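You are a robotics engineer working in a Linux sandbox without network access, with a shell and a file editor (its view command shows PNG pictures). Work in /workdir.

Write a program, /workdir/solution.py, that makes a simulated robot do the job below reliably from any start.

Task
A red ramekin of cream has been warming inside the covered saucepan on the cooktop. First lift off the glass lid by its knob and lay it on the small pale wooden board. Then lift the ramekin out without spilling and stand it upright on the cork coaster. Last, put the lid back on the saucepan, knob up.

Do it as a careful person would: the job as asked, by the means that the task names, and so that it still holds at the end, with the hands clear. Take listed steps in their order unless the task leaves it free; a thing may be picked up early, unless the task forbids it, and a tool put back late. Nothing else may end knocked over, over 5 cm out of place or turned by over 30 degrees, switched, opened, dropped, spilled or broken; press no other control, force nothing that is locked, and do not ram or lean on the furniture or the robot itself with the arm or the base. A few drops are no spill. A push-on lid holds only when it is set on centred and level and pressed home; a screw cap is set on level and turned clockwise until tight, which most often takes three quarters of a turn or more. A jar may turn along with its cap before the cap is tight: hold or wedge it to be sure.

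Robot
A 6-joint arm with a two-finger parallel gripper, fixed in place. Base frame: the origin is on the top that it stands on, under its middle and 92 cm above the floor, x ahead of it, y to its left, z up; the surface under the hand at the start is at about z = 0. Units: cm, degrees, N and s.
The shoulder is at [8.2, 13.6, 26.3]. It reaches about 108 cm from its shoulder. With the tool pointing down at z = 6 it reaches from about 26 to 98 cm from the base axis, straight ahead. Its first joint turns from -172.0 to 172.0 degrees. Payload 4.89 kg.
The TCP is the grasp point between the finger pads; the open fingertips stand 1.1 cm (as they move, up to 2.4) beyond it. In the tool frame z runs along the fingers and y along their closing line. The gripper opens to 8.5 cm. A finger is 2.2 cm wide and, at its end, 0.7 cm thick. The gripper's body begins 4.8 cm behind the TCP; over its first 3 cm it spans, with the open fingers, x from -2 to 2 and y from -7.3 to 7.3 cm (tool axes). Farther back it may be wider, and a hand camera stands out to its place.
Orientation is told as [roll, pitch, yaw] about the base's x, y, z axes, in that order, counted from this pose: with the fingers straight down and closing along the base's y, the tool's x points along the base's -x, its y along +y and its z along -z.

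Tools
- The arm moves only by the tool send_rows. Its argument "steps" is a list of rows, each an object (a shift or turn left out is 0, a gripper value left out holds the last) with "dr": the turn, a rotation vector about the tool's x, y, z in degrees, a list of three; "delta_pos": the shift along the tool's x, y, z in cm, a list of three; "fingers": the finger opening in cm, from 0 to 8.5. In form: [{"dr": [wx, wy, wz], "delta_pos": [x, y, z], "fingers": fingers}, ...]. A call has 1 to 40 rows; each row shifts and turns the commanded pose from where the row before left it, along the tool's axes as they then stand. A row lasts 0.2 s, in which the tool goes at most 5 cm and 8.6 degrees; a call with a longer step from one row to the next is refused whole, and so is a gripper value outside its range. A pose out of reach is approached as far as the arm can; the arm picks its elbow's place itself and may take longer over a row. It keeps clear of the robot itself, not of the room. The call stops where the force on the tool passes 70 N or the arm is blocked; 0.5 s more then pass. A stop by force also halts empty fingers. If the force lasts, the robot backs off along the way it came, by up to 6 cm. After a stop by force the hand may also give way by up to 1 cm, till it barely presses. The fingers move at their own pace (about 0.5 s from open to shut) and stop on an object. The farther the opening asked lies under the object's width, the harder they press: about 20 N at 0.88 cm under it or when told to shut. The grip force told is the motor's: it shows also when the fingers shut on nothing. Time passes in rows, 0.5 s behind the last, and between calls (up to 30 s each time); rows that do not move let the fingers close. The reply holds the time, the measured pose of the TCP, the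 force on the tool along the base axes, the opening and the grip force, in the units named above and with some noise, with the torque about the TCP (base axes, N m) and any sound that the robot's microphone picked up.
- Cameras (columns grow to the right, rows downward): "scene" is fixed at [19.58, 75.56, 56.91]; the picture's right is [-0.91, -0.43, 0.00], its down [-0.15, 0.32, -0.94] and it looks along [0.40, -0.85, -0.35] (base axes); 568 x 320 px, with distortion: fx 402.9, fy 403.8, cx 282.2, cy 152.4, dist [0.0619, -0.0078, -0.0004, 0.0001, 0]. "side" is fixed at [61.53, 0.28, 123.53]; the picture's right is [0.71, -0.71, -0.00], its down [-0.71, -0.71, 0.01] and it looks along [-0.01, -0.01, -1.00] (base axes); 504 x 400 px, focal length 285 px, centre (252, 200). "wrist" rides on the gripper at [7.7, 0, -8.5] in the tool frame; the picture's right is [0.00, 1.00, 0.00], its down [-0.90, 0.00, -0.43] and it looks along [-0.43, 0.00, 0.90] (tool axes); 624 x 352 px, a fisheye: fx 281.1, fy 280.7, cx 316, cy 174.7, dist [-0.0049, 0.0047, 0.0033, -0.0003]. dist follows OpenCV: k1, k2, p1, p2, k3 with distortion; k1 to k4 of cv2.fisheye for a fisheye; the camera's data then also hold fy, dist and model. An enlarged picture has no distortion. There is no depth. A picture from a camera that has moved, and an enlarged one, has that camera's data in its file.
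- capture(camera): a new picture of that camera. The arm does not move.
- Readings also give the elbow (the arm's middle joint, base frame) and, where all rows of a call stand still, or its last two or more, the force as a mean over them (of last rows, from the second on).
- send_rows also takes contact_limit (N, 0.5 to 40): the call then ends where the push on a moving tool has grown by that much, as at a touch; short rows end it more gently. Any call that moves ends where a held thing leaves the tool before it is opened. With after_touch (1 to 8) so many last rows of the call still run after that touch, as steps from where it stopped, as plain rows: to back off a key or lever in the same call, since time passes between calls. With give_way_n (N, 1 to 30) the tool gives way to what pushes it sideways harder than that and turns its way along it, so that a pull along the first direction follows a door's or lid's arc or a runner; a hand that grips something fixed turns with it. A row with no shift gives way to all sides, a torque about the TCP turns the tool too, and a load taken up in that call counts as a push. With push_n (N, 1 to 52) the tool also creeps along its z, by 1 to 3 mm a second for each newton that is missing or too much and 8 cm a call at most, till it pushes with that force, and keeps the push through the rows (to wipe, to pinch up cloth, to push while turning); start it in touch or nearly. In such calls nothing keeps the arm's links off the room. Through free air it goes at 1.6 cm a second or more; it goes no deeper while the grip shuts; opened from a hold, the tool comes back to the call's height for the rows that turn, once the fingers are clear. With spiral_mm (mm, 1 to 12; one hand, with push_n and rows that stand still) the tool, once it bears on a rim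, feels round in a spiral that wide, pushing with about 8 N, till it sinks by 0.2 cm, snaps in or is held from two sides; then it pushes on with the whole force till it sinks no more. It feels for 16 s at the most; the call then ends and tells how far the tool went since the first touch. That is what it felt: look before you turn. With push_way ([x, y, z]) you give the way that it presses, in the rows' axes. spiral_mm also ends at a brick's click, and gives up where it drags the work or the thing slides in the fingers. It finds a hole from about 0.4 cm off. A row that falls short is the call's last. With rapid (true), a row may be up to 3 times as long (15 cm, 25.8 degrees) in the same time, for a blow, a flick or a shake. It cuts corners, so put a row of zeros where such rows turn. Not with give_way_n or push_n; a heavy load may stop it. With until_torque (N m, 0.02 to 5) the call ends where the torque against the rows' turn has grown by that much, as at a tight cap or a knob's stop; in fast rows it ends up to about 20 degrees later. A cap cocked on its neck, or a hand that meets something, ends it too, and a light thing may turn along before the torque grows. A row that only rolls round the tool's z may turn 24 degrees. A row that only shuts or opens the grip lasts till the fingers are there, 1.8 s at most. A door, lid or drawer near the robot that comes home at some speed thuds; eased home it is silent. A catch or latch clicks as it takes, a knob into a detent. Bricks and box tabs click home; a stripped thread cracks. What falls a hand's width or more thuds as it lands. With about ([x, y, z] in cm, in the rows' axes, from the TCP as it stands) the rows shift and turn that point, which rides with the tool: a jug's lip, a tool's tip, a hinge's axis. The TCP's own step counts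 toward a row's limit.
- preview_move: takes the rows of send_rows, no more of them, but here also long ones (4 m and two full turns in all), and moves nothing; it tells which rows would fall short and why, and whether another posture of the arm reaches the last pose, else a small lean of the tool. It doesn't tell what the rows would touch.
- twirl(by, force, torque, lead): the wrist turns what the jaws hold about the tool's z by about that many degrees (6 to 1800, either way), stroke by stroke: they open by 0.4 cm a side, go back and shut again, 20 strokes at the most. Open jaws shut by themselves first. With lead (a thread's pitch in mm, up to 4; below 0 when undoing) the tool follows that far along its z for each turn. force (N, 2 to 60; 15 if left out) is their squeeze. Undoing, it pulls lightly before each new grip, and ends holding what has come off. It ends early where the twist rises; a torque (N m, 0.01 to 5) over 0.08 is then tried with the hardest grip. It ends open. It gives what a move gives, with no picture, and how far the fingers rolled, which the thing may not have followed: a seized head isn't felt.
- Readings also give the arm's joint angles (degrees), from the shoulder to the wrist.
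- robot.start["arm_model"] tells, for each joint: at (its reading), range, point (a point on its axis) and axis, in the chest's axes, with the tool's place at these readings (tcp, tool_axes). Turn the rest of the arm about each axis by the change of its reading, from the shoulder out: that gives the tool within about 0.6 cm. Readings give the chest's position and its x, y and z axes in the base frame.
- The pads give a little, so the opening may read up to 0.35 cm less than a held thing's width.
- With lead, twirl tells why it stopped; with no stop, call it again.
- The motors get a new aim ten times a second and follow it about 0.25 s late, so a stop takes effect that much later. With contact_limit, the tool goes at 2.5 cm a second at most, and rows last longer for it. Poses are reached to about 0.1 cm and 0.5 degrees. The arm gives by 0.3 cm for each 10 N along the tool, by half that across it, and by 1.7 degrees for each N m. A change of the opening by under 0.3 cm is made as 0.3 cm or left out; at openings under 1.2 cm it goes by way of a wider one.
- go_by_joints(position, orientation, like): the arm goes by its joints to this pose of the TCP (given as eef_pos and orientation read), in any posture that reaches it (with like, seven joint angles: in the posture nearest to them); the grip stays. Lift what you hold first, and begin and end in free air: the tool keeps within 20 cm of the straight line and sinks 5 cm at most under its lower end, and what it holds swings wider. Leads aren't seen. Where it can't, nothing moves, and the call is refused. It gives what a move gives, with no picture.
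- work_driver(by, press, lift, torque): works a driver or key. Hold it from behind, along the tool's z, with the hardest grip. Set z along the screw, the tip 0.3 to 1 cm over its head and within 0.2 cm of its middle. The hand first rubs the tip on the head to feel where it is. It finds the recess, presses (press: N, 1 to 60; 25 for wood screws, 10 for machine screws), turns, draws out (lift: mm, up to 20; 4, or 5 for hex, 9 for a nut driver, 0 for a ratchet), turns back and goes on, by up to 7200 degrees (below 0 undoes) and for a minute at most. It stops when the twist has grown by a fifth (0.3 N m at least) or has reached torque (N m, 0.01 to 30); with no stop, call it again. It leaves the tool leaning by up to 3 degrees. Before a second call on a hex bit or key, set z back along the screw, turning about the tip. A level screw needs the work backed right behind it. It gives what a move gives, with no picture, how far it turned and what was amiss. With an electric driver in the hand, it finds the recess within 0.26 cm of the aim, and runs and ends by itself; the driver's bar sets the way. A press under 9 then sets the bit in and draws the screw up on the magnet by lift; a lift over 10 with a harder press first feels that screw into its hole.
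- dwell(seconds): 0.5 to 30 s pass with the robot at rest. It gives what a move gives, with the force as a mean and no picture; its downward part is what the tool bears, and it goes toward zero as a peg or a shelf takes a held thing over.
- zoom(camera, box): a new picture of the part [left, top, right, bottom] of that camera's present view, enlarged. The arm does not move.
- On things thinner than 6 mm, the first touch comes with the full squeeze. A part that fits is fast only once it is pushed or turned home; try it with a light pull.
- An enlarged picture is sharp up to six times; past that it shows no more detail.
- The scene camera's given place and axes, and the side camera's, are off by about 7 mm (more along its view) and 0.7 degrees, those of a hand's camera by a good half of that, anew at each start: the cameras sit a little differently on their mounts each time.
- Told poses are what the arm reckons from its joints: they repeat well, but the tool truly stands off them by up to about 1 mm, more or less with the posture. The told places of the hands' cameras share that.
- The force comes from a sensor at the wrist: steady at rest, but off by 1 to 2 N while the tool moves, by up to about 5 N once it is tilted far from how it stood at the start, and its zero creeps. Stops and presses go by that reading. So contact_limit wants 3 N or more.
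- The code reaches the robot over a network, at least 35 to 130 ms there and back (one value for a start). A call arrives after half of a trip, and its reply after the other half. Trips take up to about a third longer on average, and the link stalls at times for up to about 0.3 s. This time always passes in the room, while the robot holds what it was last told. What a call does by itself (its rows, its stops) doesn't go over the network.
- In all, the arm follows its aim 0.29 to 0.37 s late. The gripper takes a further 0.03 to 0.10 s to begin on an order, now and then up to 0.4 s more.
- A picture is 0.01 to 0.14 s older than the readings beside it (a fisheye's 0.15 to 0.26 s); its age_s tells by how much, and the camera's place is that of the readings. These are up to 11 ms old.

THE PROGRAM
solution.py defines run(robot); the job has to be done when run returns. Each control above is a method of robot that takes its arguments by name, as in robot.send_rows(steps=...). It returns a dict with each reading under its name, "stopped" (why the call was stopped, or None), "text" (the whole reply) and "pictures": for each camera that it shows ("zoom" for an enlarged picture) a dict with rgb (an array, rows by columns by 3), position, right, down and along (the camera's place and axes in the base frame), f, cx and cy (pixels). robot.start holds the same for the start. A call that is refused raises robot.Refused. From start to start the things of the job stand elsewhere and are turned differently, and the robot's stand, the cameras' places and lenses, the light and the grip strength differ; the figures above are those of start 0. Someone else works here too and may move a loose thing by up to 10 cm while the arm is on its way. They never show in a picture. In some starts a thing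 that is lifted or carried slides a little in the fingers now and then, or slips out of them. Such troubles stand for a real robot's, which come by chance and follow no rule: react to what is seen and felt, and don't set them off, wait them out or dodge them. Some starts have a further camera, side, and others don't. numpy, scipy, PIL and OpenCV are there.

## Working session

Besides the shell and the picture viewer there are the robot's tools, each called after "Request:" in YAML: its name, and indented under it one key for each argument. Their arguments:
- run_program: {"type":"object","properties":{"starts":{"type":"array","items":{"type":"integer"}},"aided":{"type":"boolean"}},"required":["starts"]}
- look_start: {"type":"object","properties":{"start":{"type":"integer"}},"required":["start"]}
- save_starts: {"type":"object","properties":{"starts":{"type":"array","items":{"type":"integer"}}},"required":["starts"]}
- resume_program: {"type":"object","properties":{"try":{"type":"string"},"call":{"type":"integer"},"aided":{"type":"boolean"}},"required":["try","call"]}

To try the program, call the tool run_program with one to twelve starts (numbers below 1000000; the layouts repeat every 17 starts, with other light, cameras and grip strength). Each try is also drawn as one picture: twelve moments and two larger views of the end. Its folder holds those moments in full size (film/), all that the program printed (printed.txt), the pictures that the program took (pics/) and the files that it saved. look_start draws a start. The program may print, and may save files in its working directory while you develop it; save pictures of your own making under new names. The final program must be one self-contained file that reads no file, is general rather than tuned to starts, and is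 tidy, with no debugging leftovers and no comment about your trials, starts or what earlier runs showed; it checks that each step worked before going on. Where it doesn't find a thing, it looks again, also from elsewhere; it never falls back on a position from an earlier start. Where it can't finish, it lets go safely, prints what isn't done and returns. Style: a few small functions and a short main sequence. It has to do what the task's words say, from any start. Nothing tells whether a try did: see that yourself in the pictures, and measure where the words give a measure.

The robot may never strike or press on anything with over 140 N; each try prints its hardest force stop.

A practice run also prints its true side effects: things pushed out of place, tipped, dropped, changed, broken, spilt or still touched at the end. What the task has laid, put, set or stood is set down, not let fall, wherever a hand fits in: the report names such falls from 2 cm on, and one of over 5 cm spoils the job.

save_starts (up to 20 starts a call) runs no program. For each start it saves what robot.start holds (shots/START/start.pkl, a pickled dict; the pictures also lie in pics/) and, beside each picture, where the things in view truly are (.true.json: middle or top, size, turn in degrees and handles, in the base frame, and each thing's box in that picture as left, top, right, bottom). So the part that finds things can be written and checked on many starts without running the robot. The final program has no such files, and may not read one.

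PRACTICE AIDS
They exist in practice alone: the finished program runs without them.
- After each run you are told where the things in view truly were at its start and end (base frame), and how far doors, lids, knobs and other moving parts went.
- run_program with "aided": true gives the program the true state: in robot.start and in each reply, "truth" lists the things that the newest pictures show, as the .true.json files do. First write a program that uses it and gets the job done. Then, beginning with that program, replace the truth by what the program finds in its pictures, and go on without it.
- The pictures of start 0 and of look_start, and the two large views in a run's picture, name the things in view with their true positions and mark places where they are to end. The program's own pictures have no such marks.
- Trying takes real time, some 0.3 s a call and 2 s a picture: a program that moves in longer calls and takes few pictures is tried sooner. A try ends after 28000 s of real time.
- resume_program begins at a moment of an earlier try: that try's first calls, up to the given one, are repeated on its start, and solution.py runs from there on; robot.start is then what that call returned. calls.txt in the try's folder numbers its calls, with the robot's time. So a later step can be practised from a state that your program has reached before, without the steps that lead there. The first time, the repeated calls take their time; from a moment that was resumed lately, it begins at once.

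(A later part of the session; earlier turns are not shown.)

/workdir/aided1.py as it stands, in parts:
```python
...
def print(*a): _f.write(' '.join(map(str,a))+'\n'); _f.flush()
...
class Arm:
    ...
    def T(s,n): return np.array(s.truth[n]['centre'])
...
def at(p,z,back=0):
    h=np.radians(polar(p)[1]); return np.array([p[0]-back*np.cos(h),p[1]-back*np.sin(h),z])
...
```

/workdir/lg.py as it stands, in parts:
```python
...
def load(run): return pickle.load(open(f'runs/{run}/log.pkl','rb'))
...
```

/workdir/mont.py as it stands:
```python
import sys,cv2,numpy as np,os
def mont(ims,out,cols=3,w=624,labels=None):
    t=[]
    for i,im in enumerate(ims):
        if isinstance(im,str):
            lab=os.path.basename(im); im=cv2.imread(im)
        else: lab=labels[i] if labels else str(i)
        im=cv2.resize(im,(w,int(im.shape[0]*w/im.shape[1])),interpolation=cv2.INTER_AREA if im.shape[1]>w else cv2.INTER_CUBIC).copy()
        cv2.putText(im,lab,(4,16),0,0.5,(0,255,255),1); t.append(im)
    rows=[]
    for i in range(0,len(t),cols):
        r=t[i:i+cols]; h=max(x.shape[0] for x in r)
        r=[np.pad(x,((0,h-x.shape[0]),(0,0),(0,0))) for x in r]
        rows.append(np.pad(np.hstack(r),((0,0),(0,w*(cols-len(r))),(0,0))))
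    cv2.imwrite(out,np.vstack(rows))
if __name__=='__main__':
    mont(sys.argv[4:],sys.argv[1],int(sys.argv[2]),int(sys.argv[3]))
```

```bash
cd /workdir; cat > viz.py <<'E'
import numpy as np,cv2,glob,pickle
from mont import mont
RUNS=sorted(glob.glob('runs/00[34]_*'))
def logs(runs=None):
    for r in runs or RUNS:
        yield r,pickle.load(open(r+'/log.pkl','rb'))
def project(c,P):
    d=P-c['position']; x,y,z=d@c['right'],d@c['down'],d@c['along']
    r=np.hypot(x,y)+1e-9; t=np.arctan2(r,z); k=c['dist']
    s=t*(1+k[0]*t**2+k[1]*t**4+k[2]*t**6+k[3]*t**8)/r
    return np.stack([c['cx']+c['f']*x*s,c['cy']+c['fy']*y*s],-1)
def ortho(c,ctr,half,step):
    g=np.arange(-half,half+1e-6,step); X,Y=np.meshgrid(g,g)
    P=np.stack([ctr[0]+Y,ctr[1]+X,0*X+ctr[2]],-1); uv=project(c,P).astype(np.float32)
    return cv2.remap(c['rgb'],uv[...,0],uv[...,1],cv2.INTER_CUBIC)
def polar(c,ctr,r0,r1,step=0.02):
    a=np.radians(np.arange(0,360,0.75))[None]; r=np.arange(r0,r1,step)[:,None]
    P=np.stack([ctr[0]+r*np.cos(a),ctr[1]+r*np.sin(a),0*r*a+ctr[2]],-1); uv=project(c,P).astype(np.float32)
    im=cv2.remap(c['rgb'],uv[...,0],uv[...,1],cv2.INTER_CUBIC)[:,:,::-1].copy()
    for rr in np.arange(np.ceil(r0*2)/2,r1,0.5):
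        y=int((rr-r0)/step); im[y,::8]=(0,255,0)
    return im
E
python3 - <<'E'
from viz import *
ims=[];labs=[]
for r,L in list(logs())[3:7]:
    D={e[0]:e for e in L}
    for tag,name,z,r0,r1 in [('cal0','saucepan lid',16.2,7,10),('lid2_near','saucepan lid',4.4,7,10),('ram_high','ramekin',15.9,7,10),('pan_mid','P',15.9,7,10),('ram_near','ramekin',10.9,2.5,5.5)]:
        e=D[tag]; c=e[4][name]['centre'] if name!='P' else D['cal0'][4]['saucepan lid']['centre']
        ims.append(polar(e[1],[c[0],c[1],z],r0,r1)); labs.append(r[-7:]+tag)
idx=np.arange(20).reshape(4,5).T.ravel()
mont([ims[i] for i in idx],'a.png',4,480,[labs[i] for i in idx])
ims=[];labs=[]
for r,L in list(logs()):
    D={e[0]:e for e in L}
    for tag in ['survey','coaster_mid']:
        e=D[tag]; c=e[4]['cork coaster']['centre']; ims.append(ortho(e[1],[c[0],c[1],0.8],9,0.1)[:,:,::-1]); labs.append(r[-7:])
mont(ims,'b.png',10,181,labs)
E
```

```text
(no output)
```

View /workdir/a.png

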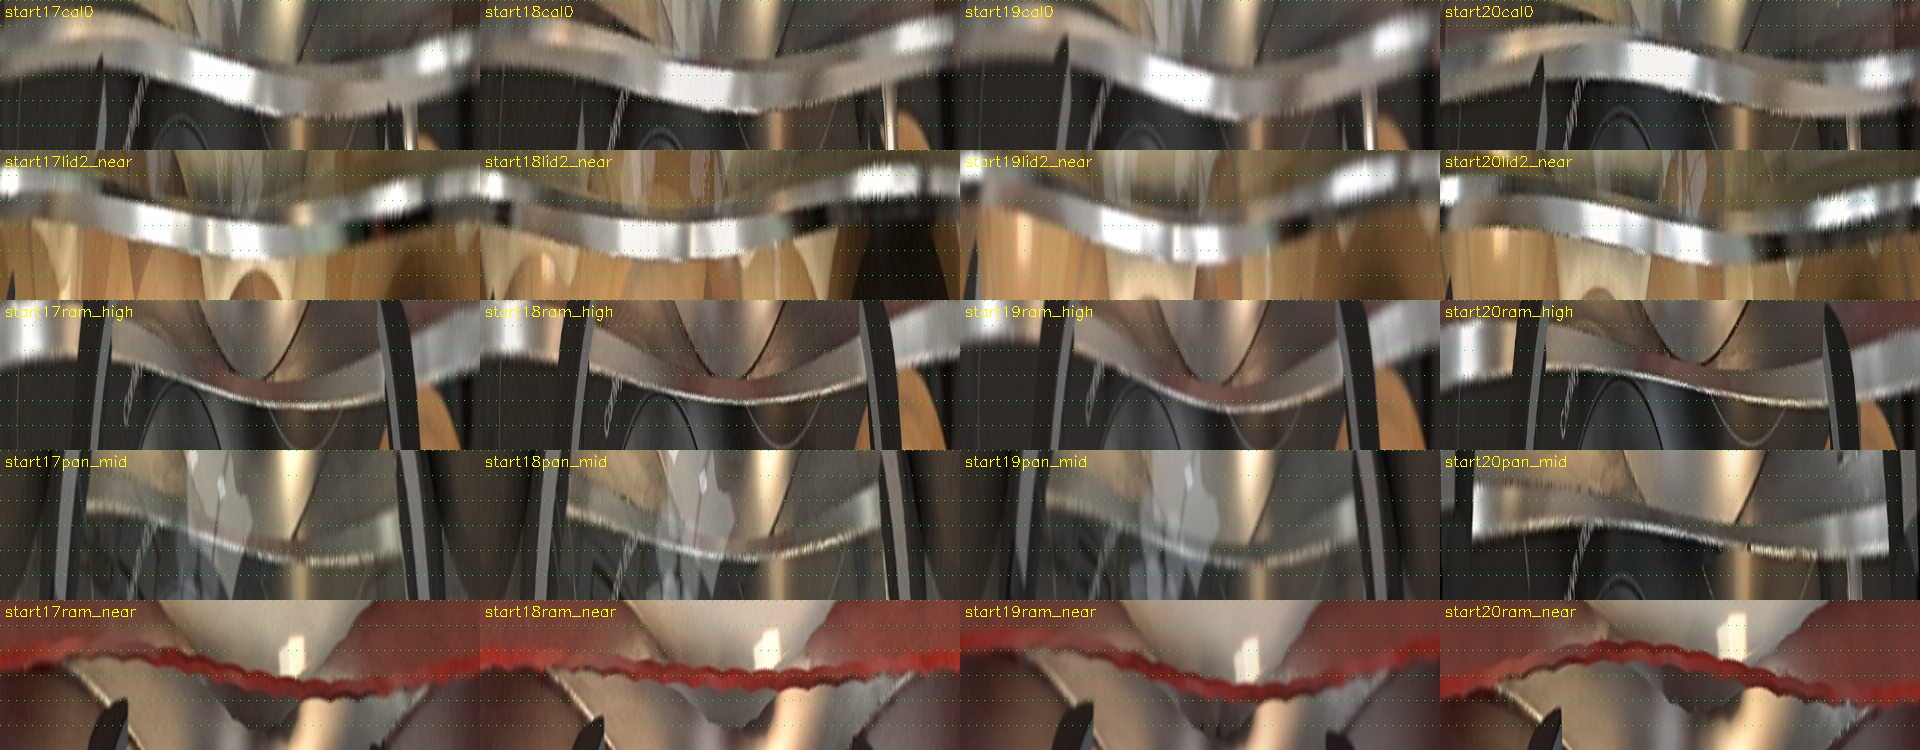

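View /workdir/b.png

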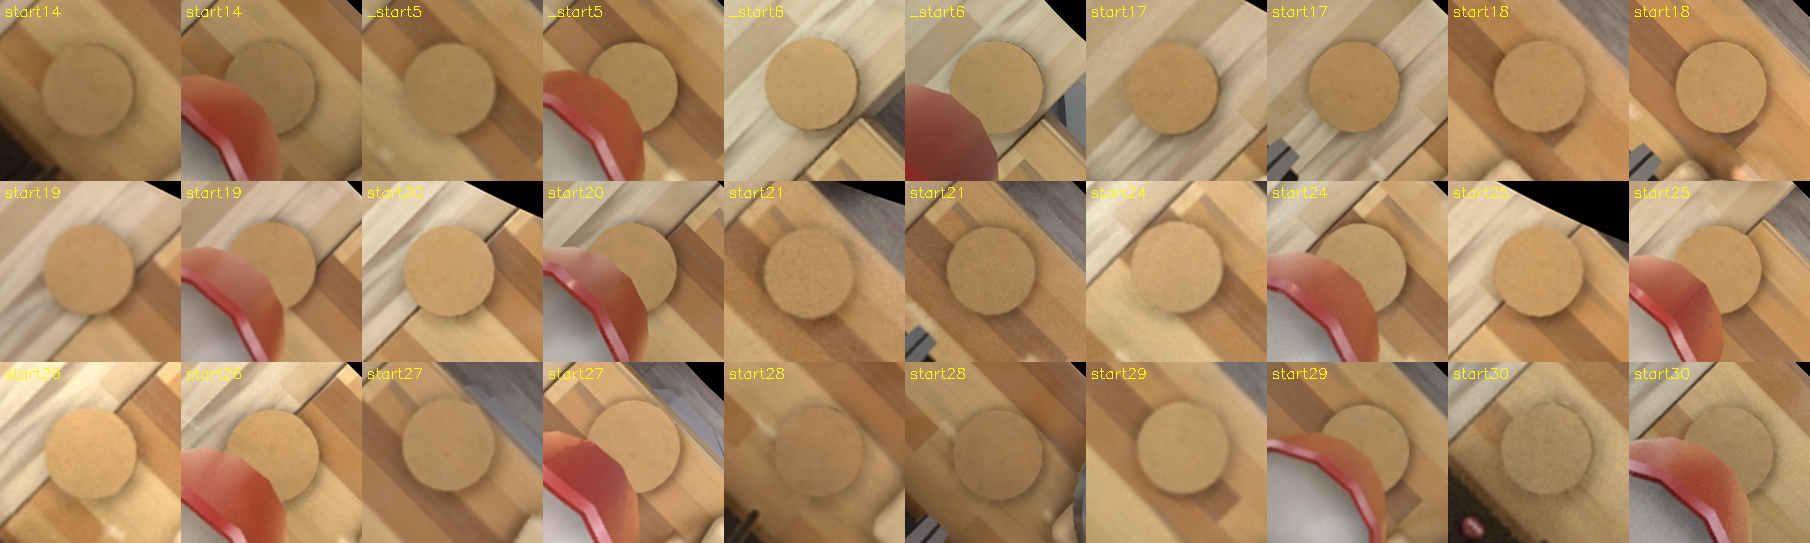

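```bash
cd /workdir; cat > vis.py <<'E'
from collections import namedtuple

import cv2
import numpy as np
from scipy.optimize import least_squares
from scipy.signal import fftconvolve
from scipy.spatial.transform import Rotation

UP = np.array([0.0, 0.0, 1.0])
Shape = namedtuple('Shape', 'name points normals edges turns')
Pose = namedtuple('Pose', 'centre axes score')


def rot(vector):
    return Rotation.from_rotvec(vector, degrees=True).as_matrix()


def circle(name, radius, edges=(0.0,)):
    angle = np.linspace(0, 2 * np.pi, 168, endpoint=False)
    normals = np.stack([np.cos(angle), np.sin(angle), 0 * angle], 1)
    return Shape(name, radius * normals, normals, edges, [0])


def rectangle(name, length, width):
    points, normals = [], []
    for turn, out, side in ((0, length, width), (90, width, length), (180, length, width), (270, width, length)):
        axes = rot(turn * UP)
        for along in np.linspace(1 - side / 2, side / 2 - 1, int(3 * side)):
            points.append(axes @ [out / 2, along, 0])
            normals.append(axes[:, 0])
    return Shape(name, np.array(points), np.array(normals), (0.0,), range(0, 180, 4))


LID = circle('lid', 8.6, (-0.38, 0.38))
KNOB = circle('knob', 2.0)
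PAN = circle('saucepan', 8.9)
RAMEKIN = circle('ramekin', 3.87, (-0.17, 0.17))
COASTER = circle('coaster', 4.6)
BOARD = rectangle('board', 19.8, 11.8)


class View:
    def __init__(self, picture, mount):
        self.lens, self.mount = picture, mount
        self.image = cv2.GaussianBlur(np.log(picture['rgb'].astype(np.float32) + 20), (0, 0), 0.8)

    def pixels(self, points):
        lens = self.lens
        local = (points - lens['position']) @ np.array([lens['right'], lens['down'], lens['along']]).T
        local = (local - self.mount[:3]) @ rot(self.mount[3:])
        across = np.linalg.norm(local[..., :2], axis=-1, keepdims=True) + 1e-9
        angle = np.arctan2(across, local[..., 2:])
        angle = angle * np.polyval([*lens['dist'][::-1], 1], angle ** 2)
        return local[..., :2] / across * angle * [lens['f'], lens['fy']] + [lens['cx'], lens['cy']]

    def colours(self, points):
        return cv2.remap(self.image, self.pixels(points).astype(np.float32), None, cv2.INTER_LINEAR,
                         borderMode=cv2.BORDER_REPLICATE)


def grid(centre, half, step=0.25):
    ticks = np.arange(-half, half + step / 2, step)
    x, y = np.meshgrid(ticks, ticks, indexing='ij')
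    return np.stack([x, y, 0 * x], -1) + centre


def match(view, shape, centre, reach, step=0.25, floor=0.02):
    size = int(np.abs(np.linalg.norm(shape.points, axis=1)).max() / step) + 4
    places = grid(centre, (round(reach / step) + size) * step)
    dx, dy = np.gradient(cv2.GaussianBlur(view.colours(places), (0, 0), 0.8), axis=(0, 1))
    field = ((dx + 1j * dy) ** 2).sum(-1)
    field /= np.abs(field) + floor ** 2
    best = Pose(centre, np.eye(3), -1)
    for turn in shape.turns:
        axes = rot(turn * UP)
        normals = shape.normals @ axes.T
        kernel = np.zeros((2 * size + 1, 2 * size + 1), complex)
        for edge in shape.edges:
            cells = size - np.round((shape.points @ axes.T + edge * normals) / step).astype(int)
            np.add.at(kernel, (cells[:, 0], cells[:, 1]), (normals[:, 0] - 1j * normals[:, 1]) ** 2)
        scores = fftconvolve(field, kernel, 'valid').real / len(normals) / len(shape.edges)
        i, j = np.unravel_index(scores.argmax(), scores.shape)
        if scores[i, j] > best.score:
            best = Pose(places[i + size, j + size], axes, scores[i, j])
    return best


def trace(view, shape, pose, reach):
    points, normals = pose.centre + shape.points @ pose.axes.T, shape.normals @ pose.axes.T
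    shifts = np.arange(-reach, reach + 0.01, 0.02)
    lines = points[:, None] + shifts[:, None] * normals[:, None]
    contrast = sum(np.sqrt(np.linalg.norm(view.colours(lines + (edge + 0.06) * normals[:, None])
                                  - view.colours(lines + (edge - 0.06) * normals[:, None]), axis=-1))
                   for edge in shape.edges)
    found = points + shifts[contrast.argmax(1), None] * normals
    pixels = view.pixels(found)
    tangent = view.pixels(found + 0.01 * np.cross(pose.axes[:, 2], normals)) - pixels
    across = tangent[:, ::-1] * [1, -1] / np.linalg.norm(tangent, axis=1, keepdims=True)
    return pixels, across


def misfit(view, shape, pose, traced):
    pixels, across = traced
    return ((view.pixels(pose.centre + shape.points @ pose.axes.T) - pixels) * across).sum(1)


def moved(pose, change):
    return Pose(pose.centre + change[:3], rot(change[3:]) @ pose.axes, pose.score)


def refine(view, shape, pose, spread, reaches=(0.6, 0.35, 0.2)):
    change = np.zeros(6)
    for reach in reaches:
        traced = trace(view, shape, moved(pose, change * spread), reach)
        fit = least_squares(lambda c: np.r_[misfit(view, shape, moved(pose, c * spread), traced), c * 0.3], change,
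                            loss='cauchy', f_scale=2 * reach)
        change = fit.x
    return moved(pose, change * spread)._replace(score=np.mean(np.abs(fit.fun[:-6]) < 0.8))
E
cat > t1.py <<'E'
from vis import *
from viz import logs
import sys
# mount error from truth, with the heights of the rings as common unknowns
def C(e,n,z): c=e[4][n]['centre']; return np.array([c[0],c[1],z])
for r,L in logs():
    D={e[0]:e for e in L}
    obs=[]
    for tag,sh,n,z in [('cal-90',LID,'saucepan lid',16.3),('cal0',LID,'saucepan lid',16.3),('cal90',LID,'saucepan lid',16.3),('lid_near',LID,'saucepan lid',16.3),('lid_far',LID,'saucepan lid',16.3),('ram_near',RAMEKIN,'ramekin',10.9),('ram_high',RAMEKIN,'ramekin',10.9),('ram_far',RAMEKIN,'ramekin',10.9),('survey',COASTER,'cork coaster',0.8)]:
        e=D[tag]; v=View(e[1],np.zeros(6)); m=match(v,sh,C(e,n,z),3); p=refine(v,sh,m,np.array([1,1,1,1,1,0.]))
        obs.append((v,sh,C(e,n,z),trace(v,sh,p,0.2),m.score,p.score))
    def res(x):
        o=[]
        for v,sh,c,t,_,_ in obs:
            v.mount=x[:6]; k=0 if sh is LID else 1 if sh is RAMEKIN else 2
            s=sh._replace(points=sh.points+sh.normals*[x[6],x[7],0][k])
            o.append(misfit(v,s,Pose(c+UP*[x[8],x[9],0][k],np.eye(3),0),t))
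        return np.concatenate(o)
    f=least_squares(res,np.zeros(10),loss='cauchy',f_scale=0.5)
    print(r[-7:],f.x.round(2),np.median(np.abs(f.fun.reshape(len(obs),-1)),1).round(1),np.round([o[4] for o in obs],1))
E
python3 -c "import numpy as np; np.set_printoptions(linewidth=220,suppress=True); exec(open('t1.py').read())"
```

```text
start14 [ 0.17 -0.11 -0.56 -0.18  0.21  0.48  0.1   0.08  0.31  0.63] [0.9 0.3 0.9 0.6 0.5 0.5 0.4 0.6 0.4] [0.9 0.9 0.9 0.7 0.9 0.8 0.9 0.9 0.7]
_start5 [ 0.24 -0.36  0.57 -0.14  0.08 -0.17  0.04  0.05 -0.89 -0.66] [0.4 0.3 0.3 0.4 0.6 0.5 0.4 0.7 0.4] [0.8 0.9 0.8 0.7 0.9 0.8 0.9 0.9 0.8]
_start6 [ 0.03 -0.31  0.73 -0.5   0.3  -0.41  0.05  0.03 -0.52 -0.13] [0.5 0.4 0.5 0.4 0.5 0.4 0.4 0.3 0.6] [0.9 0.9 0.9 0.9 0.9 0.8 0.8 0.9 0.9]
start17 [ 0.28 -0.12  0.43  0.21  0.3  -0.48  0.07  0.08 -0.99 -0.65] [0.4 0.5 0.7 0.5 0.6 0.4 0.4 0.6 0.4] [0.8 0.9 0.8 0.7 0.9 0.8 0.9 0.9 0.8]
start18 [ 0.16  0.26 -0.38 -0.34 -0.13  0.07  0.04  0.05  0.05  0.41] [0.8 0.3 0.5 0.7 0.5 0.7 0.4 0.4 0.4] [0.8 0.8 0.9 0.7 0.9 0.8 0.9 0.8 0.9]
start19 [ 0.36  0.22 -0.16  0.08 -0.05  0.06  0.11  0.1  -0.53 -0.25] [0.3 0.4 0.6 0.4 0.7 0.4 0.6 0.7 0.5] [0.8 0.8 0.8 0.7 0.9 0.8 0.9 0.9 0.8]
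start20 [ 0.36  0.25 -0.81 -0.21  0.03  0.53 -0.06  0.    0.83  1.17] [0.8 0.4 0.7 0.6 0.5 0.4 0.4 0.4 0.2] [0.8 0.9 0.8 0.7 0.9 0.8 0.9 0.9 0.8]
start21 [ 0.04 -0.36 -0.89 -0.44  0.12  0.8   0.05  0.09  0.13 -0.33] [3.6 2.2 2.4 4.7 2.5 0.4 0.5 0.7 0.5] [0.6 0.6 0.7 0.6 0.9 0.8 0.8 0.8 0.7]
start24 [-0.11  0.37 -0.29 -0.31  0.21  0.4  -0.    0.03  0.28  0.58] [0.5 0.4 0.4 0.6 0.5 0.5 0.5 0.5 0.4] [0.8 0.9 0.9 0.7 0.9 0.8 0.9 0.9 0.8]
start25 [ 0.54 -0.35 -0.94 -0.92 -0.41 -0.18  0.08  0.08 -0.31 -0.04] [1.4 0.5 2.1 8.8 0.5 0.4 0.4 0.4 0.4] [0.7 0.6 0.7 0.6 0.8 0.8 0.9 0.9 0.8]
start26 [-0.45 -0.46  0.34 -0.47  0.15  0.55 -0.02  0.04 -0.13  0.04] [0.4 0.4 0.4 0.5 0.5 0.4 0.4 0.4 0.6] [0.9 0.9 0.9 0.8 0.9 0.8 0.8 0.9 0.8]
start27 [ 0.21 -0.34  0.69 -0.81  0.56 -0.3   0.05  0.06 -0.5  -0.21] [0.4 0.4 0.4 0.7 0.5 0.4 0.4 0.6 0.5] [0.9 0.9 0.9 0.9 0.9 0.8 0.8 0.8 0.9]
start28 [-0.37  0.06 -0.84 -0.32 -0.06 -0.48  0.07  0.08 -0.05  0.23] [0.7 1.2 0.7 1.2 0.6 0.4 0.4 0.5 0.9] [0.7 0.7 0.8 0.7 0.8 0.8 0.9 0.9 0.5]
start29 [-0.22  0.2  -0.13 -0.55 -0.35  0.04  0.14  0.12 -0.05  0.19] [0.6 0.3 0.9 0.4 0.6 0.4 0.4 0.6 0.3] [0.8 0.9 0.9 0.7 0.9 0.8 0.9 0.9 0.9]
start30 [-0.64  0.69 -0.28  0.04 -0.    0.4   0.1   0.09  0.32  0.66] [0.4 0.4 0.5 0.5 0.5 0.5 0.6 0.5 0.5] [0.8 0.8 0.9 0.7 0.9 0.8 0.8 0.9 0.7]
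```

```bash
cd /workdir; cat > t2.py <<'E'
from vis import *
from viz import logs,mont
def C(e,n,z): c=e[4][n]['centre']; return np.array([c[0],c[1],z])
def draw(v,sh,p,t=None,k=2.0):
    im=cv2.resize(v.lens['rgb'][:,:,::-1],None,fx=k,fy=k,interpolation=cv2.INTER_CUBIC)
    for e in sh.edges:
        for q in v.pixels(p.centre+(sh.points+e*sh.normals)@p.axes.T)[::2]: cv2.circle(im,tuple(int(a) for a in (q+.5)*k),1,(0,255,0),-1)
    if t is not None:
        for q in t[0]: cv2.circle(im,tuple(int(a) for a in (q+.5)*k),1,(255,0,255),-1)
    return im
if __name__=='__main__':
  ims=[]
  for r,L in logs(['runs/004_start21','runs/004_start25']):
    D={e[0]:e for e in L}
    for tag,sh,n,z in [('cal90',LID,'saucepan lid',16.3),('lid_near',LID,'saucepan lid',16.3),('ram_near',RAMEKIN,'ramekin',10.9)]:
        e=D[tag]; v=View(e[1],np.zeros(6)); m=match(v,sh,C(e,n,z),3); p=refine(v,sh,m,np.array([1,1,1,1,1,0.]))
        print(tag,(m.centre-C(e,n,z)).round(2),(p.centre-C(e,n,z)).round(2),p.axes[:,2].round(3),p.score,e[1]['age_s'])
        ims.append(draw(v,sh,p,trace(v,sh,p,0.2))[20:660,280:980])
  mont(ims,'a.png',3,620)
E
python3 t2.py
```

```text
cal90 [-0.5  -0.25  0.  ] [-0.16 -0.59 -1.1 ] [0.012 0.008 1.   ] 0.9523809523809523 0.18
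lid_near [-0.25 -0.5   0.  ] [-0.23 -0.14  0.14] [-0.  0.  1.] 0.7797619047619048 0.193
ram_near [-0.25  0.    0.  ] [ 0.43 -0.01 -0.76] [ 0.002 -0.003  1.   ] 0.7857142857142857 0.19
cal90 [-0.5 -0.5  0. ] [-0.29 -0.51 -0.26] [ 0.079 -0.023  0.997] 0.6190476190476191 0.193
lid_near [-0.5 -0.5  0. ] [-0.27 -0.42  0.05] [0.064 0.009 0.998] 0.5535714285714286 0.165
ram_near [ 0.   -0.25  0.  ] [ 0.42 -0.41 -0.6 ] [ 0.019 -0.016  1.   ] 0.8154761904761905 0.176
```

View /workdir/a.png

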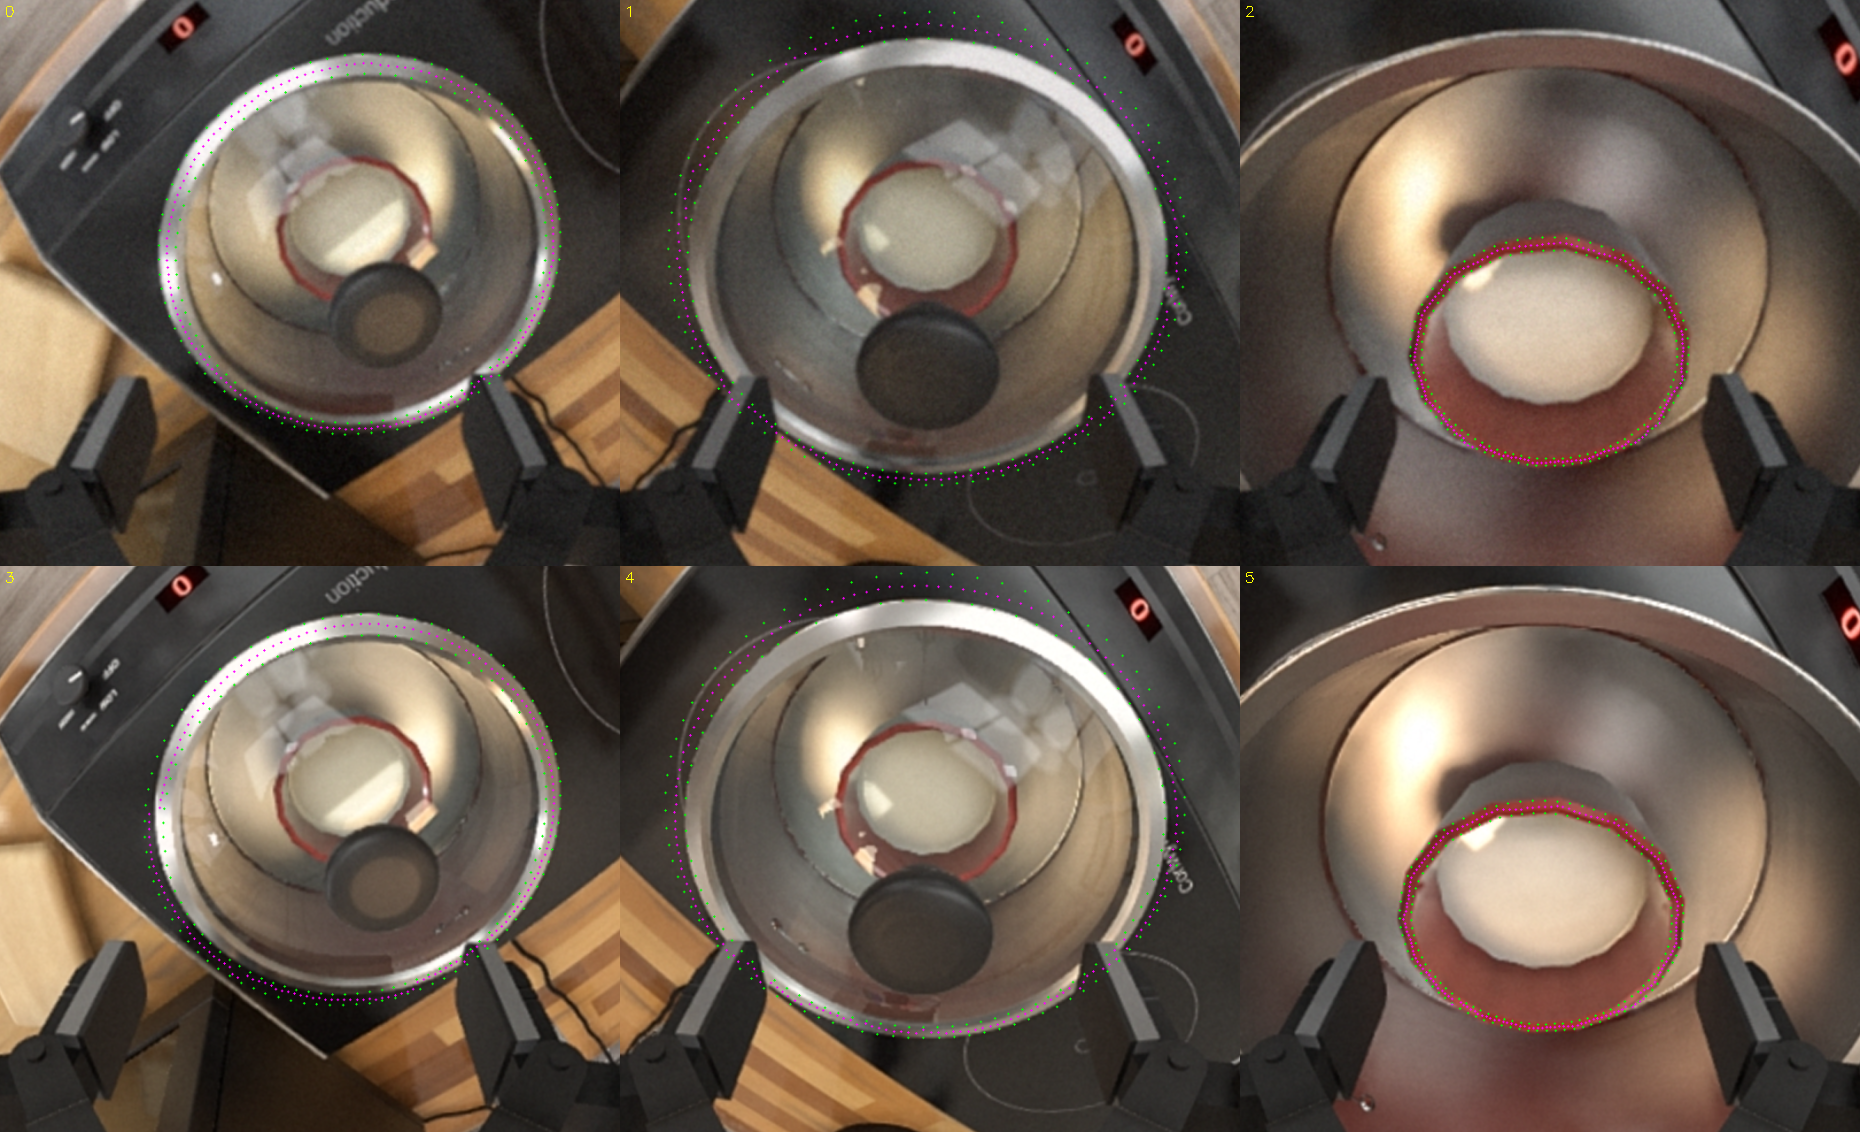

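```bash
cd /workdir; python3 - <<'E'
s=open('vis.py').read()
s=s.replace("""    contrast = sum(np.sqrt(np.linalg.norm(view.colours(lines + (edge + 0.06) * normals[:, None])
                                  - view.colours(lines + (edge - 0.06) * normals[:, None]), axis=-1))
                   for edge in shape.edges)
""","""    contrast = np.prod([np.linalg.norm(view.colours(lines + (edge + 0.06) * normals[:, None])
                                  - view.colours(lines + (edge - 0.06) * normals[:, None]), axis=-1)
                   for edge in shape.edges],0)
""")
open('vis.py','w').write(s)
E
cat > t1.py <<'E'
from vis import *
from viz import logs
np.set_printoptions(linewidth=220,suppress=True)
def C(e,n,z): c=e[4][n]['centre']; return np.array([c[0],c[1],z])
def locate(v,sh,c,reach=3):
    m=max((match(v,sh,c+dz*UP,reach) for dz in (-1,-.5,0,.5,1)),key=lambda p:p.score)
    return m,refine(v,sh,m,np.array([1,1,1,1,1,0.]))
if __name__=='__main__':
 for r,L in logs():
    D={e[0]:e for e in L}
    obs=[]
    for tag,sh,n,z in [('cal-90',LID,'saucepan lid',16.3),('cal0',LID,'saucepan lid',16.3),('cal90',LID,'saucepan lid',16.3),('lid_near',LID,'saucepan lid',16.3),('lid_far',LID,'saucepan lid',16.3),('ram_near',RAMEKIN,'ramekin',10.9),('ram_high',RAMEKIN,'ramekin',10.9),('ram_far',RAMEKIN,'ramekin',10.9),('survey',COASTER,'cork coaster',0.8)]:
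        e=D[tag]; v=View(e[1],np.zeros(6)); m,p=locate(v,sh,C(e,n,z))
        obs.append((v,sh,C(e,n,z),trace(v,sh,p,0.2),m.score,p.score))
    def res(x):
        o=[]
        for v,sh,c,t,_,_ in obs:
            v.mount=x[:6]; k=0 if sh is LID else 1 if sh is RAMEKIN else 2
            s=sh._replace(points=sh.points+sh.normals*[x[6],x[7],0][k])
            o.append(misfit(v,s,Pose(c+UP*[x[8],x[9],0][k],np.eye(3),0),t))
        return np.concatenate(o)
    f=least_squares(res,np.zeros(10),loss='cauchy',f_scale=0.5)
    print(r[-7:],f.x.round(2),np.median(np.abs(f.fun.reshape(len(obs),-1)),1).round(1),np.round([o[5] for o in obs],1))
E
python3 t1.py
```

```text
start14 [ 0.18 -0.08 -0.54 -0.13  0.21  0.41  0.07  0.07  0.36  0.64] [1.  0.4 0.9 0.6 0.5 0.5 0.4 0.6 0.4] [0.9 0.8 0.8 0.7 0.8 0.8 0.9 0.7 0.8]
_start5 [ 0.24 -0.34  0.6  -0.09  0.09 -0.21  0.02  0.04 -0.86 -0.65] [0.5 0.3 0.3 0.5 0.5 0.5 0.4 0.7 0.4] [0.9 0.6 0.9 0.8 0.8 0.7 0.9 0.6 0.8]
_start6 [ 0.03 -0.31  0.76 -0.47  0.3  -0.48  0.03  0.02 -0.5  -0.15] [0.5 0.4 0.5 0.6 0.4 0.4 0.4 0.4 0.6] [0.9 0.8 0.8 0.8 0.8 0.8 0.8 0.8 0.9]
start17 [ 0.28 -0.07  0.35  0.15  0.3  -0.35  0.03  0.07 -0.82 -0.52] [0.4 0.6 1.  0.5 0.5 0.3 0.4 0.7 0.4] [0.9 0.7 0.7 0.7 0.8 0.8 0.9 0.7 0.8]
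start18 [ 0.14  0.29 -0.37 -0.31 -0.09 -0.02  0.01  0.04  0.12  0.44] [1.  0.3 0.5 0.5 0.6 0.6 0.4 0.4 0.3] [0.9 0.7 0.9 0.7 0.8 0.8 0.8 0.8 1. ]
start19 [ 0.36  0.29 -0.2   0.04 -0.05  0.14  0.06  0.08 -0.36 -0.11] [0.4 0.5 1.  0.5 0.6 0.5 0.5 0.7 0.5] [0.9 0.6 0.7 0.7 0.8 0.7 0.9 0.7 0.8]
start20 [ 0.35  0.27 -0.8  -0.2   0.05  0.52 -0.08 -0.01  0.89  1.18] [0.9 0.5 0.8 0.7 0.5 0.4 0.4 0.4 0.3] [0.9 0.8 0.9 0.8 0.8 0.8 0.9 0.8 0.9]
start21 [ 0.03 -0.01 -1.35 -0.18  0.19  0.96  0.06  0.07 -0.01  0.24] [1.5 0.4 1.9 0.5 0.7 0.4 0.5 0.6 0.3] [0.9 0.6 0.7 0.8 0.8 0.8 0.9 0.6 0.9]
start24 [-0.12  0.45 -0.38 -0.29  0.25  0.42 -0.03  0.01  0.44  0.72] [0.4 0.6 0.5 0.6 0.6 0.5 0.5 0.4 0.4] [0.9 0.8 0.7 0.8 0.7 0.8 0.9 0.6 0.9]
start25 [ 0.55 -0.31 -0.92 -0.9  -0.42 -0.21  0.04  0.06 -0.28  0.01] [0.7 0.5 1.1 0.4 0.5 0.4 0.4 0.5 0.4] [0.8 0.6 0.9 0.8 0.9 0.8 0.9 0.6 0.9]
start26 [-0.46 -0.53  0.5  -0.51  0.17  0.54 -0.05  0.03 -0.23 -0.09] [0.3 0.5 0.6 0.6 0.5 0.4 0.4 0.5 0.5] [0.8 0.7 0.8 0.8 0.8 0.8 0.9 0.7 0.8]
start27 [ 0.21 -0.31  0.71 -0.76  0.56 -0.33  0.02  0.05 -0.44 -0.19] [0.4 0.5 0.4 0.4 0.6 0.4 0.4 0.5 0.5] [0.8 0.7 0.9 0.8 0.9 0.9 0.9 0.6 1. ]
start28 [-0.36  0.01 -0.68 -0.36 -0.06 -0.63  0.04  0.07 -0.1   0.11] [0.5 0.4 0.8 0.6 0.9 0.4 0.5 0.7 0.8] [0.9 0.7 0.9 0.8 0.8 0.8 0.9 0.7 0.8]
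start29 [-0.22  0.24 -0.07 -0.51 -0.36  0.06  0.09  0.09  0.01  0.22] [0.6 0.4 1.1 0.5 0.8 0.4 0.4 0.7 0.3] [0.8 0.7 0.7 0.7 0.8 0.8 0.9 0.7 1. ]
start30 [-0.63  0.7  -0.24  0.01 -0.03  0.25  0.06  0.07  0.38  0.67] [0.6 0.4 0.5 0.6 0.5 0.5 0.6 0.5 0.6] [0.8 0.8 0.9 0.7 0.8 0.8 0.8 0.8 0.8]
```

```bash
cd /workdir; cat > t3.py <<'E'
from t1 import *
import copy
for r,L in logs():
    D={e[0]:e for e in L}
    obs=[]
    for tag,sh,n,z in [('cal-90',LID,'saucepan lid',16.3),('cal0',LID,'saucepan lid',16.3),('cal90',LID,'saucepan lid',16.3),('lid_near',LID,'saucepan lid',16.3),('lid_far',LID,'saucepan lid',16.3),('ram_near',RAMEKIN,'ramekin',10.9),('ram_high',RAMEKIN,'ramekin',10.9),('ram_far',RAMEKIN,'ramekin',10.9),('survey',COASTER,'cork coaster',0.8)]:
        e=D[tag]; v=View(e[1],np.zeros(6)); m,p=locate(v,sh,C(e,n,z))
        obs.append((v,sh,C(e,n,z),trace(v,sh,p,0.2),m.score,p.score,dict(e[1])))
    def res(x):
        o=[]
        for v,sh,c,t,_,_,l in obs:
            v.lens=dict(l,f=l['f']*(1+x[10]/100),fy=l['fy']*(1+x[10]/100),cx=l['cx']+x[11],cy=l['cy']+x[12])
            v.mount=x[:6]; k=0 if sh is LID else 1 if sh is RAMEKIN else 2
            s=sh._replace(points=sh.points+sh.normals*[x[6],x[7],0][k])
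            o.append(misfit(v,s,Pose(c+UP*[x[8],x[9],0][k]+np.r_[x[13:15],0]*(k<2),np.eye(3),0),t))
        return np.concatenate(o)
    f=least_squares(res,np.zeros(15),loss='cauchy',f_scale=0.5)
    print(r[-7:],f.x.round(2),np.median(np.abs(f.fun.reshape(len(obs),-1)),1).round(1))
E
python3 t3.py
```

```text
start14 [ 0.35 -0.21 -0.33  0.34  0.24 -0.18  0.06  0.07  0.16  0.42 -0.12  0.98 -2.37 -0.04  0.13] [0.3 0.3 0.2 0.4 0.4 0.4 0.4 0.5 0.3]
_start5 [ 0.21 -0.32  0.56 -1.44 -0.07 -0.13  0.05  0.07 -0.73 -0.57 -0.69 -1.02  6.01  0.04 -0.01] [0.2 0.4 0.3 0.4 0.5 0.4 0.4 0.7 0.3]
_start6 [ 0.   -0.07  0.21 -4.02  1.45 -0.48  0.02  0.02  0.04  0.42  0.38  5.64 17.37 -0.08 -0.05] [0.2 0.4 0.3 0.4 0.5 0.3 0.4 0.3 0.5]
start17 [ 0.2  -0.09  0.32 -0.89  1.17 -0.19  0.04  0.08 -0.74 -0.49 -0.25  3.88  4.54  0.01 -0.06] [0.2 0.6 0.3 0.4 0.5 0.4 0.4 0.7 0.4]
start18 [ 0.19  0.37 -0.55 -2.29  2.38 -0.2   0.    0.04  0.38  0.67 -0.22 11.82  9.45 -0.02  0.07] [0.3 0.2 0.2 0.3 0.6 0.5 0.4 0.5 0.2]
start19 [ 0.3   0.53 -0.75 -3.48  0.91  0.2  -0.03  0.04  0.46  0.7  -0.38  3.78 16.04 -0.1  -0.01] [0.3 0.6 0.5 0.6 0.5 0.4 0.4 0.8 0.3]
start20 [ 0.44  0.24 -0.77 -0.83 -1.01  0.19 -0.03  0.03  0.74  1.01  0.13 -4.77  3.31  0.06  0.07] [0.2 0.5 0.2 0.4 0.5 0.4 0.4 0.4 0.3]
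start21 [  0.04   0.14  -1.89  -2.07  -2.38   0.76  -0.     0.04   0.68   0.93  -0.1  -12.34   8.79  -0.16  -0.03] [0.2 0.5 0.4 0.4 0.6 0.4 0.5 0.6 0.2]
start24 [-0.11  0.1   0.43 -3.91  0.88  0.11  0.01  0.04 -0.39 -0.11 -0.79  3.1  17.32  0.07  0.02] [0.2 0.6 0.4 0.4 0.6 0.5 0.5 0.5 0.3]
start25 [ 0.42 -0.01 -1.6  -2.85 -1.46  0.11  0.02  0.06  0.51  0.79  0.06 -5.43  9.06 -0.02 -0.12] [0.2 0.5 0.2 0.4 0.6 0.4 0.4 0.5 0.2]
start26 [ -0.44  -0.4    0.16  -3.71  -3.68   0.37  -0.05   0.03   0.04   0.2    0.34 -18.57  15.7   -0.     0.  ] [0.3 0.6 0.3 0.5 0.5 0.4 0.4 0.5 0.4]
start27 [ 0.22 -0.04  0.23 -3.62 -1.13 -0.35  0.03  0.06  0.12  0.39 -0.45 -8.27 14.23 -0.09  0.01] [0.2 0.5 0.4 0.5 0.6 0.4 0.5 0.5 0.2]
start28 [-0.41  0.17 -1.11 -2.12 -0.62 -0.04 -0.07  0.01  0.3   0.54  1.39 -2.83  9.08 -0.09 -0.07] [0.3 0.3 0.3 0.4 0.9 0.4 0.5 0.5 0.6]
start29 [-0.25  0.38 -0.37 -2.64 -0.9   0.21  0.06  0.08  0.42  0.63 -0.18 -2.58 10.43 -0.05 -0.06] [0.3 0.4 0.5 0.4 0.7 0.4 0.4 0.7 0.2]
start30 [-0.52  0.73 -0.46 -2.72 -0.78 -0.2   0.02  0.06  0.38  0.73  1.31 -3.   13.86 -0.05  0.06] [0.3 0.2 0.3 0.7 0.5 0.5 0.6 0.5 0.5]
```

```bash
cd /workdir; sed -i "s/circle('lid', 8.6, (-0.38, 0.38))/circle('lid', 8.62, (-0.38, 0.38))/; s/circle('ramekin', 3.87/circle('ramekin', 3.91/" vis.py; cat > t4.py <<'E'
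from t1 import *
import pickle
def calib(views,poses,z=16.0):
    tr=[trace(v,LID,p,0.2) for v,p in zip(views,poses)]
    c0=np.mean([p.centre for p in poses],0); c0[2]=z
    def res(x):
        o=[x[:6]/[.5,.5,1,.5,.5,.5]*0.7]
        for v,t in zip(views,tr):
            v.mount=x[:6]; o.append(misfit(v,LID,Pose(c0+np.r_[x[6:8],0],np.eye(3),0),t))
        return np.concatenate(o)
    f=least_squares(res,np.zeros(8),loss='cauchy',f_scale=0.7)
    return f.x[:6],c0+np.r_[f.x[6:8],0]
M={}
for r,L in logs():
    D={e[0]:e for e in L}
    views=[View(D[t][1],np.zeros(6)) for t in ['lid_far','cal-90','cal0','cal90']]
    k=C(D['cal0'],'saucepan lid',16.0)
    m,c=calib(views,[locate(v,LID,k)[1] for v in views]); M[r]=m
    out=[]
    for tag,sh,n,z in [('lid_grip',LID,'saucepan lid',16.0),('ram_high',RAMEKIN,'ramekin',10.9),('ram_near',RAMEKIN,'ramekin',10.9),('ram_grip',RAMEKIN,'ramekin',10.9)]:
        e=D[tag]; v=View(e[1],m); p=refine(v,sh,match(v,sh,C(e,n,z),3),np.array([1,1,1,1,1,0.]))
        out.append((p.centre-C(e,n,z)).round(2))
        if 'grip' in tag: out.append(round(float((e[3].T@(p.centre-e[2]))[1]),2))
    print(r[-7:],m.round(2),(c-k)[:2].round(2),*out)
pickle.dump(M,open('mounts.pkl','wb'))
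E
python3 t4.py
```

```text
start14 [ 0.35 -0.6   0.17 -0.6   0.04 -0.17] [-0.05  0.13] [-0.08  0.07 -0.02] 0.03 [-0.1   0.12  0.04] [-0.13  0.12 -0.08] [-0.11  0.21 -0.12] 0.09
_start5 [ 0.22 -0.32  0.1  -0.69  0.13 -0.18] [ 0.02 -0.01] [-0.13 -0.03 -0.01] -0.04 [-0.07 -0.01  0.05] [-0.06 -0.02 -0.15] [-0.07 -0.04 -0.14] 0.03
_start6 [-0.11 -0.33  0.63 -0.79  0.54 -0.12] [-0.03 -0.05] [-0.06 -0.08 -0.02] -0.05 [ 0.01 -0.07 -0.04] [ 0.01 -0.11 -0.06] [-0.08 -0.05 -0.03] -0.07
start17 [ 0.13 -0.05 -0.07 -0.34  0.53  0.07] [-0.02 -0.07] [-0.09 -0.08  0.02] -0.12 [-0.08 -0.08  0.07] [-0.13 -0.14  0.01] [-0.08 -0.11 -0.1 ] -0.1
start18 [ 0.15 -0.12  0.01 -0.82  0.07 -0.09] [0.01 0.06] [-0.04  0.06 -0.06] -0.02 [-0.05  0.06  0.05] [-0.08  0.08 -0.03] [-0.26  0.07  0.16] 0.09
start19 [ 0.24  0.04 -0.21 -0.56  0.24  0.47] [-0.05 -0.01] [-0.13 -0.06  0.04] 0.0 [-0.12 -0.04 -0.05] [-0.17 -0.07 -0.03] [-0.2  -0.01 -0.11] -0.04
start20 [ 0.51 -0.31  0.11 -0.4  -0.2   0.15] [0.07 0.07] [ 0.02  0.11 -0.04] 0.05 [ 0.01  0.07 -0.03] [-0.01  0.1   0.01] [-0.    0.09 -0.11] 0.09
start21 [ 0.17 -0.42 -1.04 -0.58 -0.14  0.52] [-0.13 -0.02] [-0.16 -0.1   0.02] -0.07 [-0.15  0.01  0.01] [-0.22  0.03 -0.07] [-0.17 -0.03 -0.15] 0.05
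start24 [-0.02 -0.03  0.23 -0.68  0.01  0.28] [ 0.06 -0.01] [ 0.03  0.06 -0.04] 0.02 [ 0.01  0.06 -0.01] [-0.02  0.02 -0.07] [-0.01  0.09 -0.14] 0.1
start25 [ 0.43 -0.53 -0.83 -1.39 -0.36  0.07] [ 0.01 -0.11] [-0.07 -0.06  0.  ] -0.11 [-0.06 -0.12  0.1 ] [-0.1  -0.12 -0.03] [-0.08 -0.03 -0.12] -0.08
start26 [-0.27 -0.58  0.42 -0.57 -0.26  0.04] [0.03 0.01] [-0.04 -0.   -0.04] 0.04 [-0.06  0.04 -0.03] [-0.05  0.09 -0.11] [-0.08  0.11 -0.09] 0.16
start27 [ 0.21 -0.5   0.61 -1.33  0.58 -0.4 ] [-0.03  0.02] [-0.11  0.07 -0.05] 0.09 [-0.09  0.01 -0.08] [-0.14  0.01 -0.11] [-0.06  0.01 -0.09] 0.07
start28 [-0.42 -0.34 -0.46 -0.89 -0.01 -0.15] [-0.03 -0.05] [-0.14 -0.07 -0.06] 0.04 [-0.12 -0.06  0.02] [-0.16 -0.07 -0.09] [-0.16  0.05 -0.11] 0.12
start29 [-0.34 -0.17  0.34 -1.12 -0.15  0.18] [-0.04 -0.04] [-0.12 -0.1  -0.04] -0.08 [-0.09 -0.07 -0.01] [-0.16 -0.11 -0.11] [-0.14  0.01 -0.16] 0.0
start30 [-0.51  0.14  0.48 -0.58 -0.2  -0.29] [-0.02  0.08] [-0.08  0.07 -0.08] 0.04 [-0.06  0.08  0.07] [-0.14  0.05 -0.07] [-0.08  0.06 -0.14] 0.08
```

```bash
cd /workdir; cat > t5.py <<'E'
from t1 import *
from viz import mont
import pickle
M=pickle.load(open('mounts.pkl','rb'))
ims=[]
for r,L in list(logs())[::3]:
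    D={e[0]:e for e in L}
    for tag in ['cal0']:
        e=D[tag]; v=View(e[1],M[r]); y,z=np.meshgrid(np.arange(-8,8,0.02),np.arange(2.5,-5,-0.02))
        P=e[2]+np.stack([0*y+1.1,y,z],-1)@e[3].T
        im=cv2.remap(e[1]['rgb'],v.pixels(P).astype(np.float32),None,cv2.INTER_CUBIC)[:,:,::-1]
        im=np.clip(im*2.0,0,255).astype(np.uint8)
        for yy in (-5,-4.25,4.25,5): im[::6,int((yy+8)/0.02)]=(0,255,0)
        for zz in (1.1,0,-2.65): im[int((2.5-zz)/0.02),::6]=(0,255,0)
        ims.append(im)
mont(ims[:4],'a.png',2,800)
E
python3 t5.py
```

```text
(no output)
```

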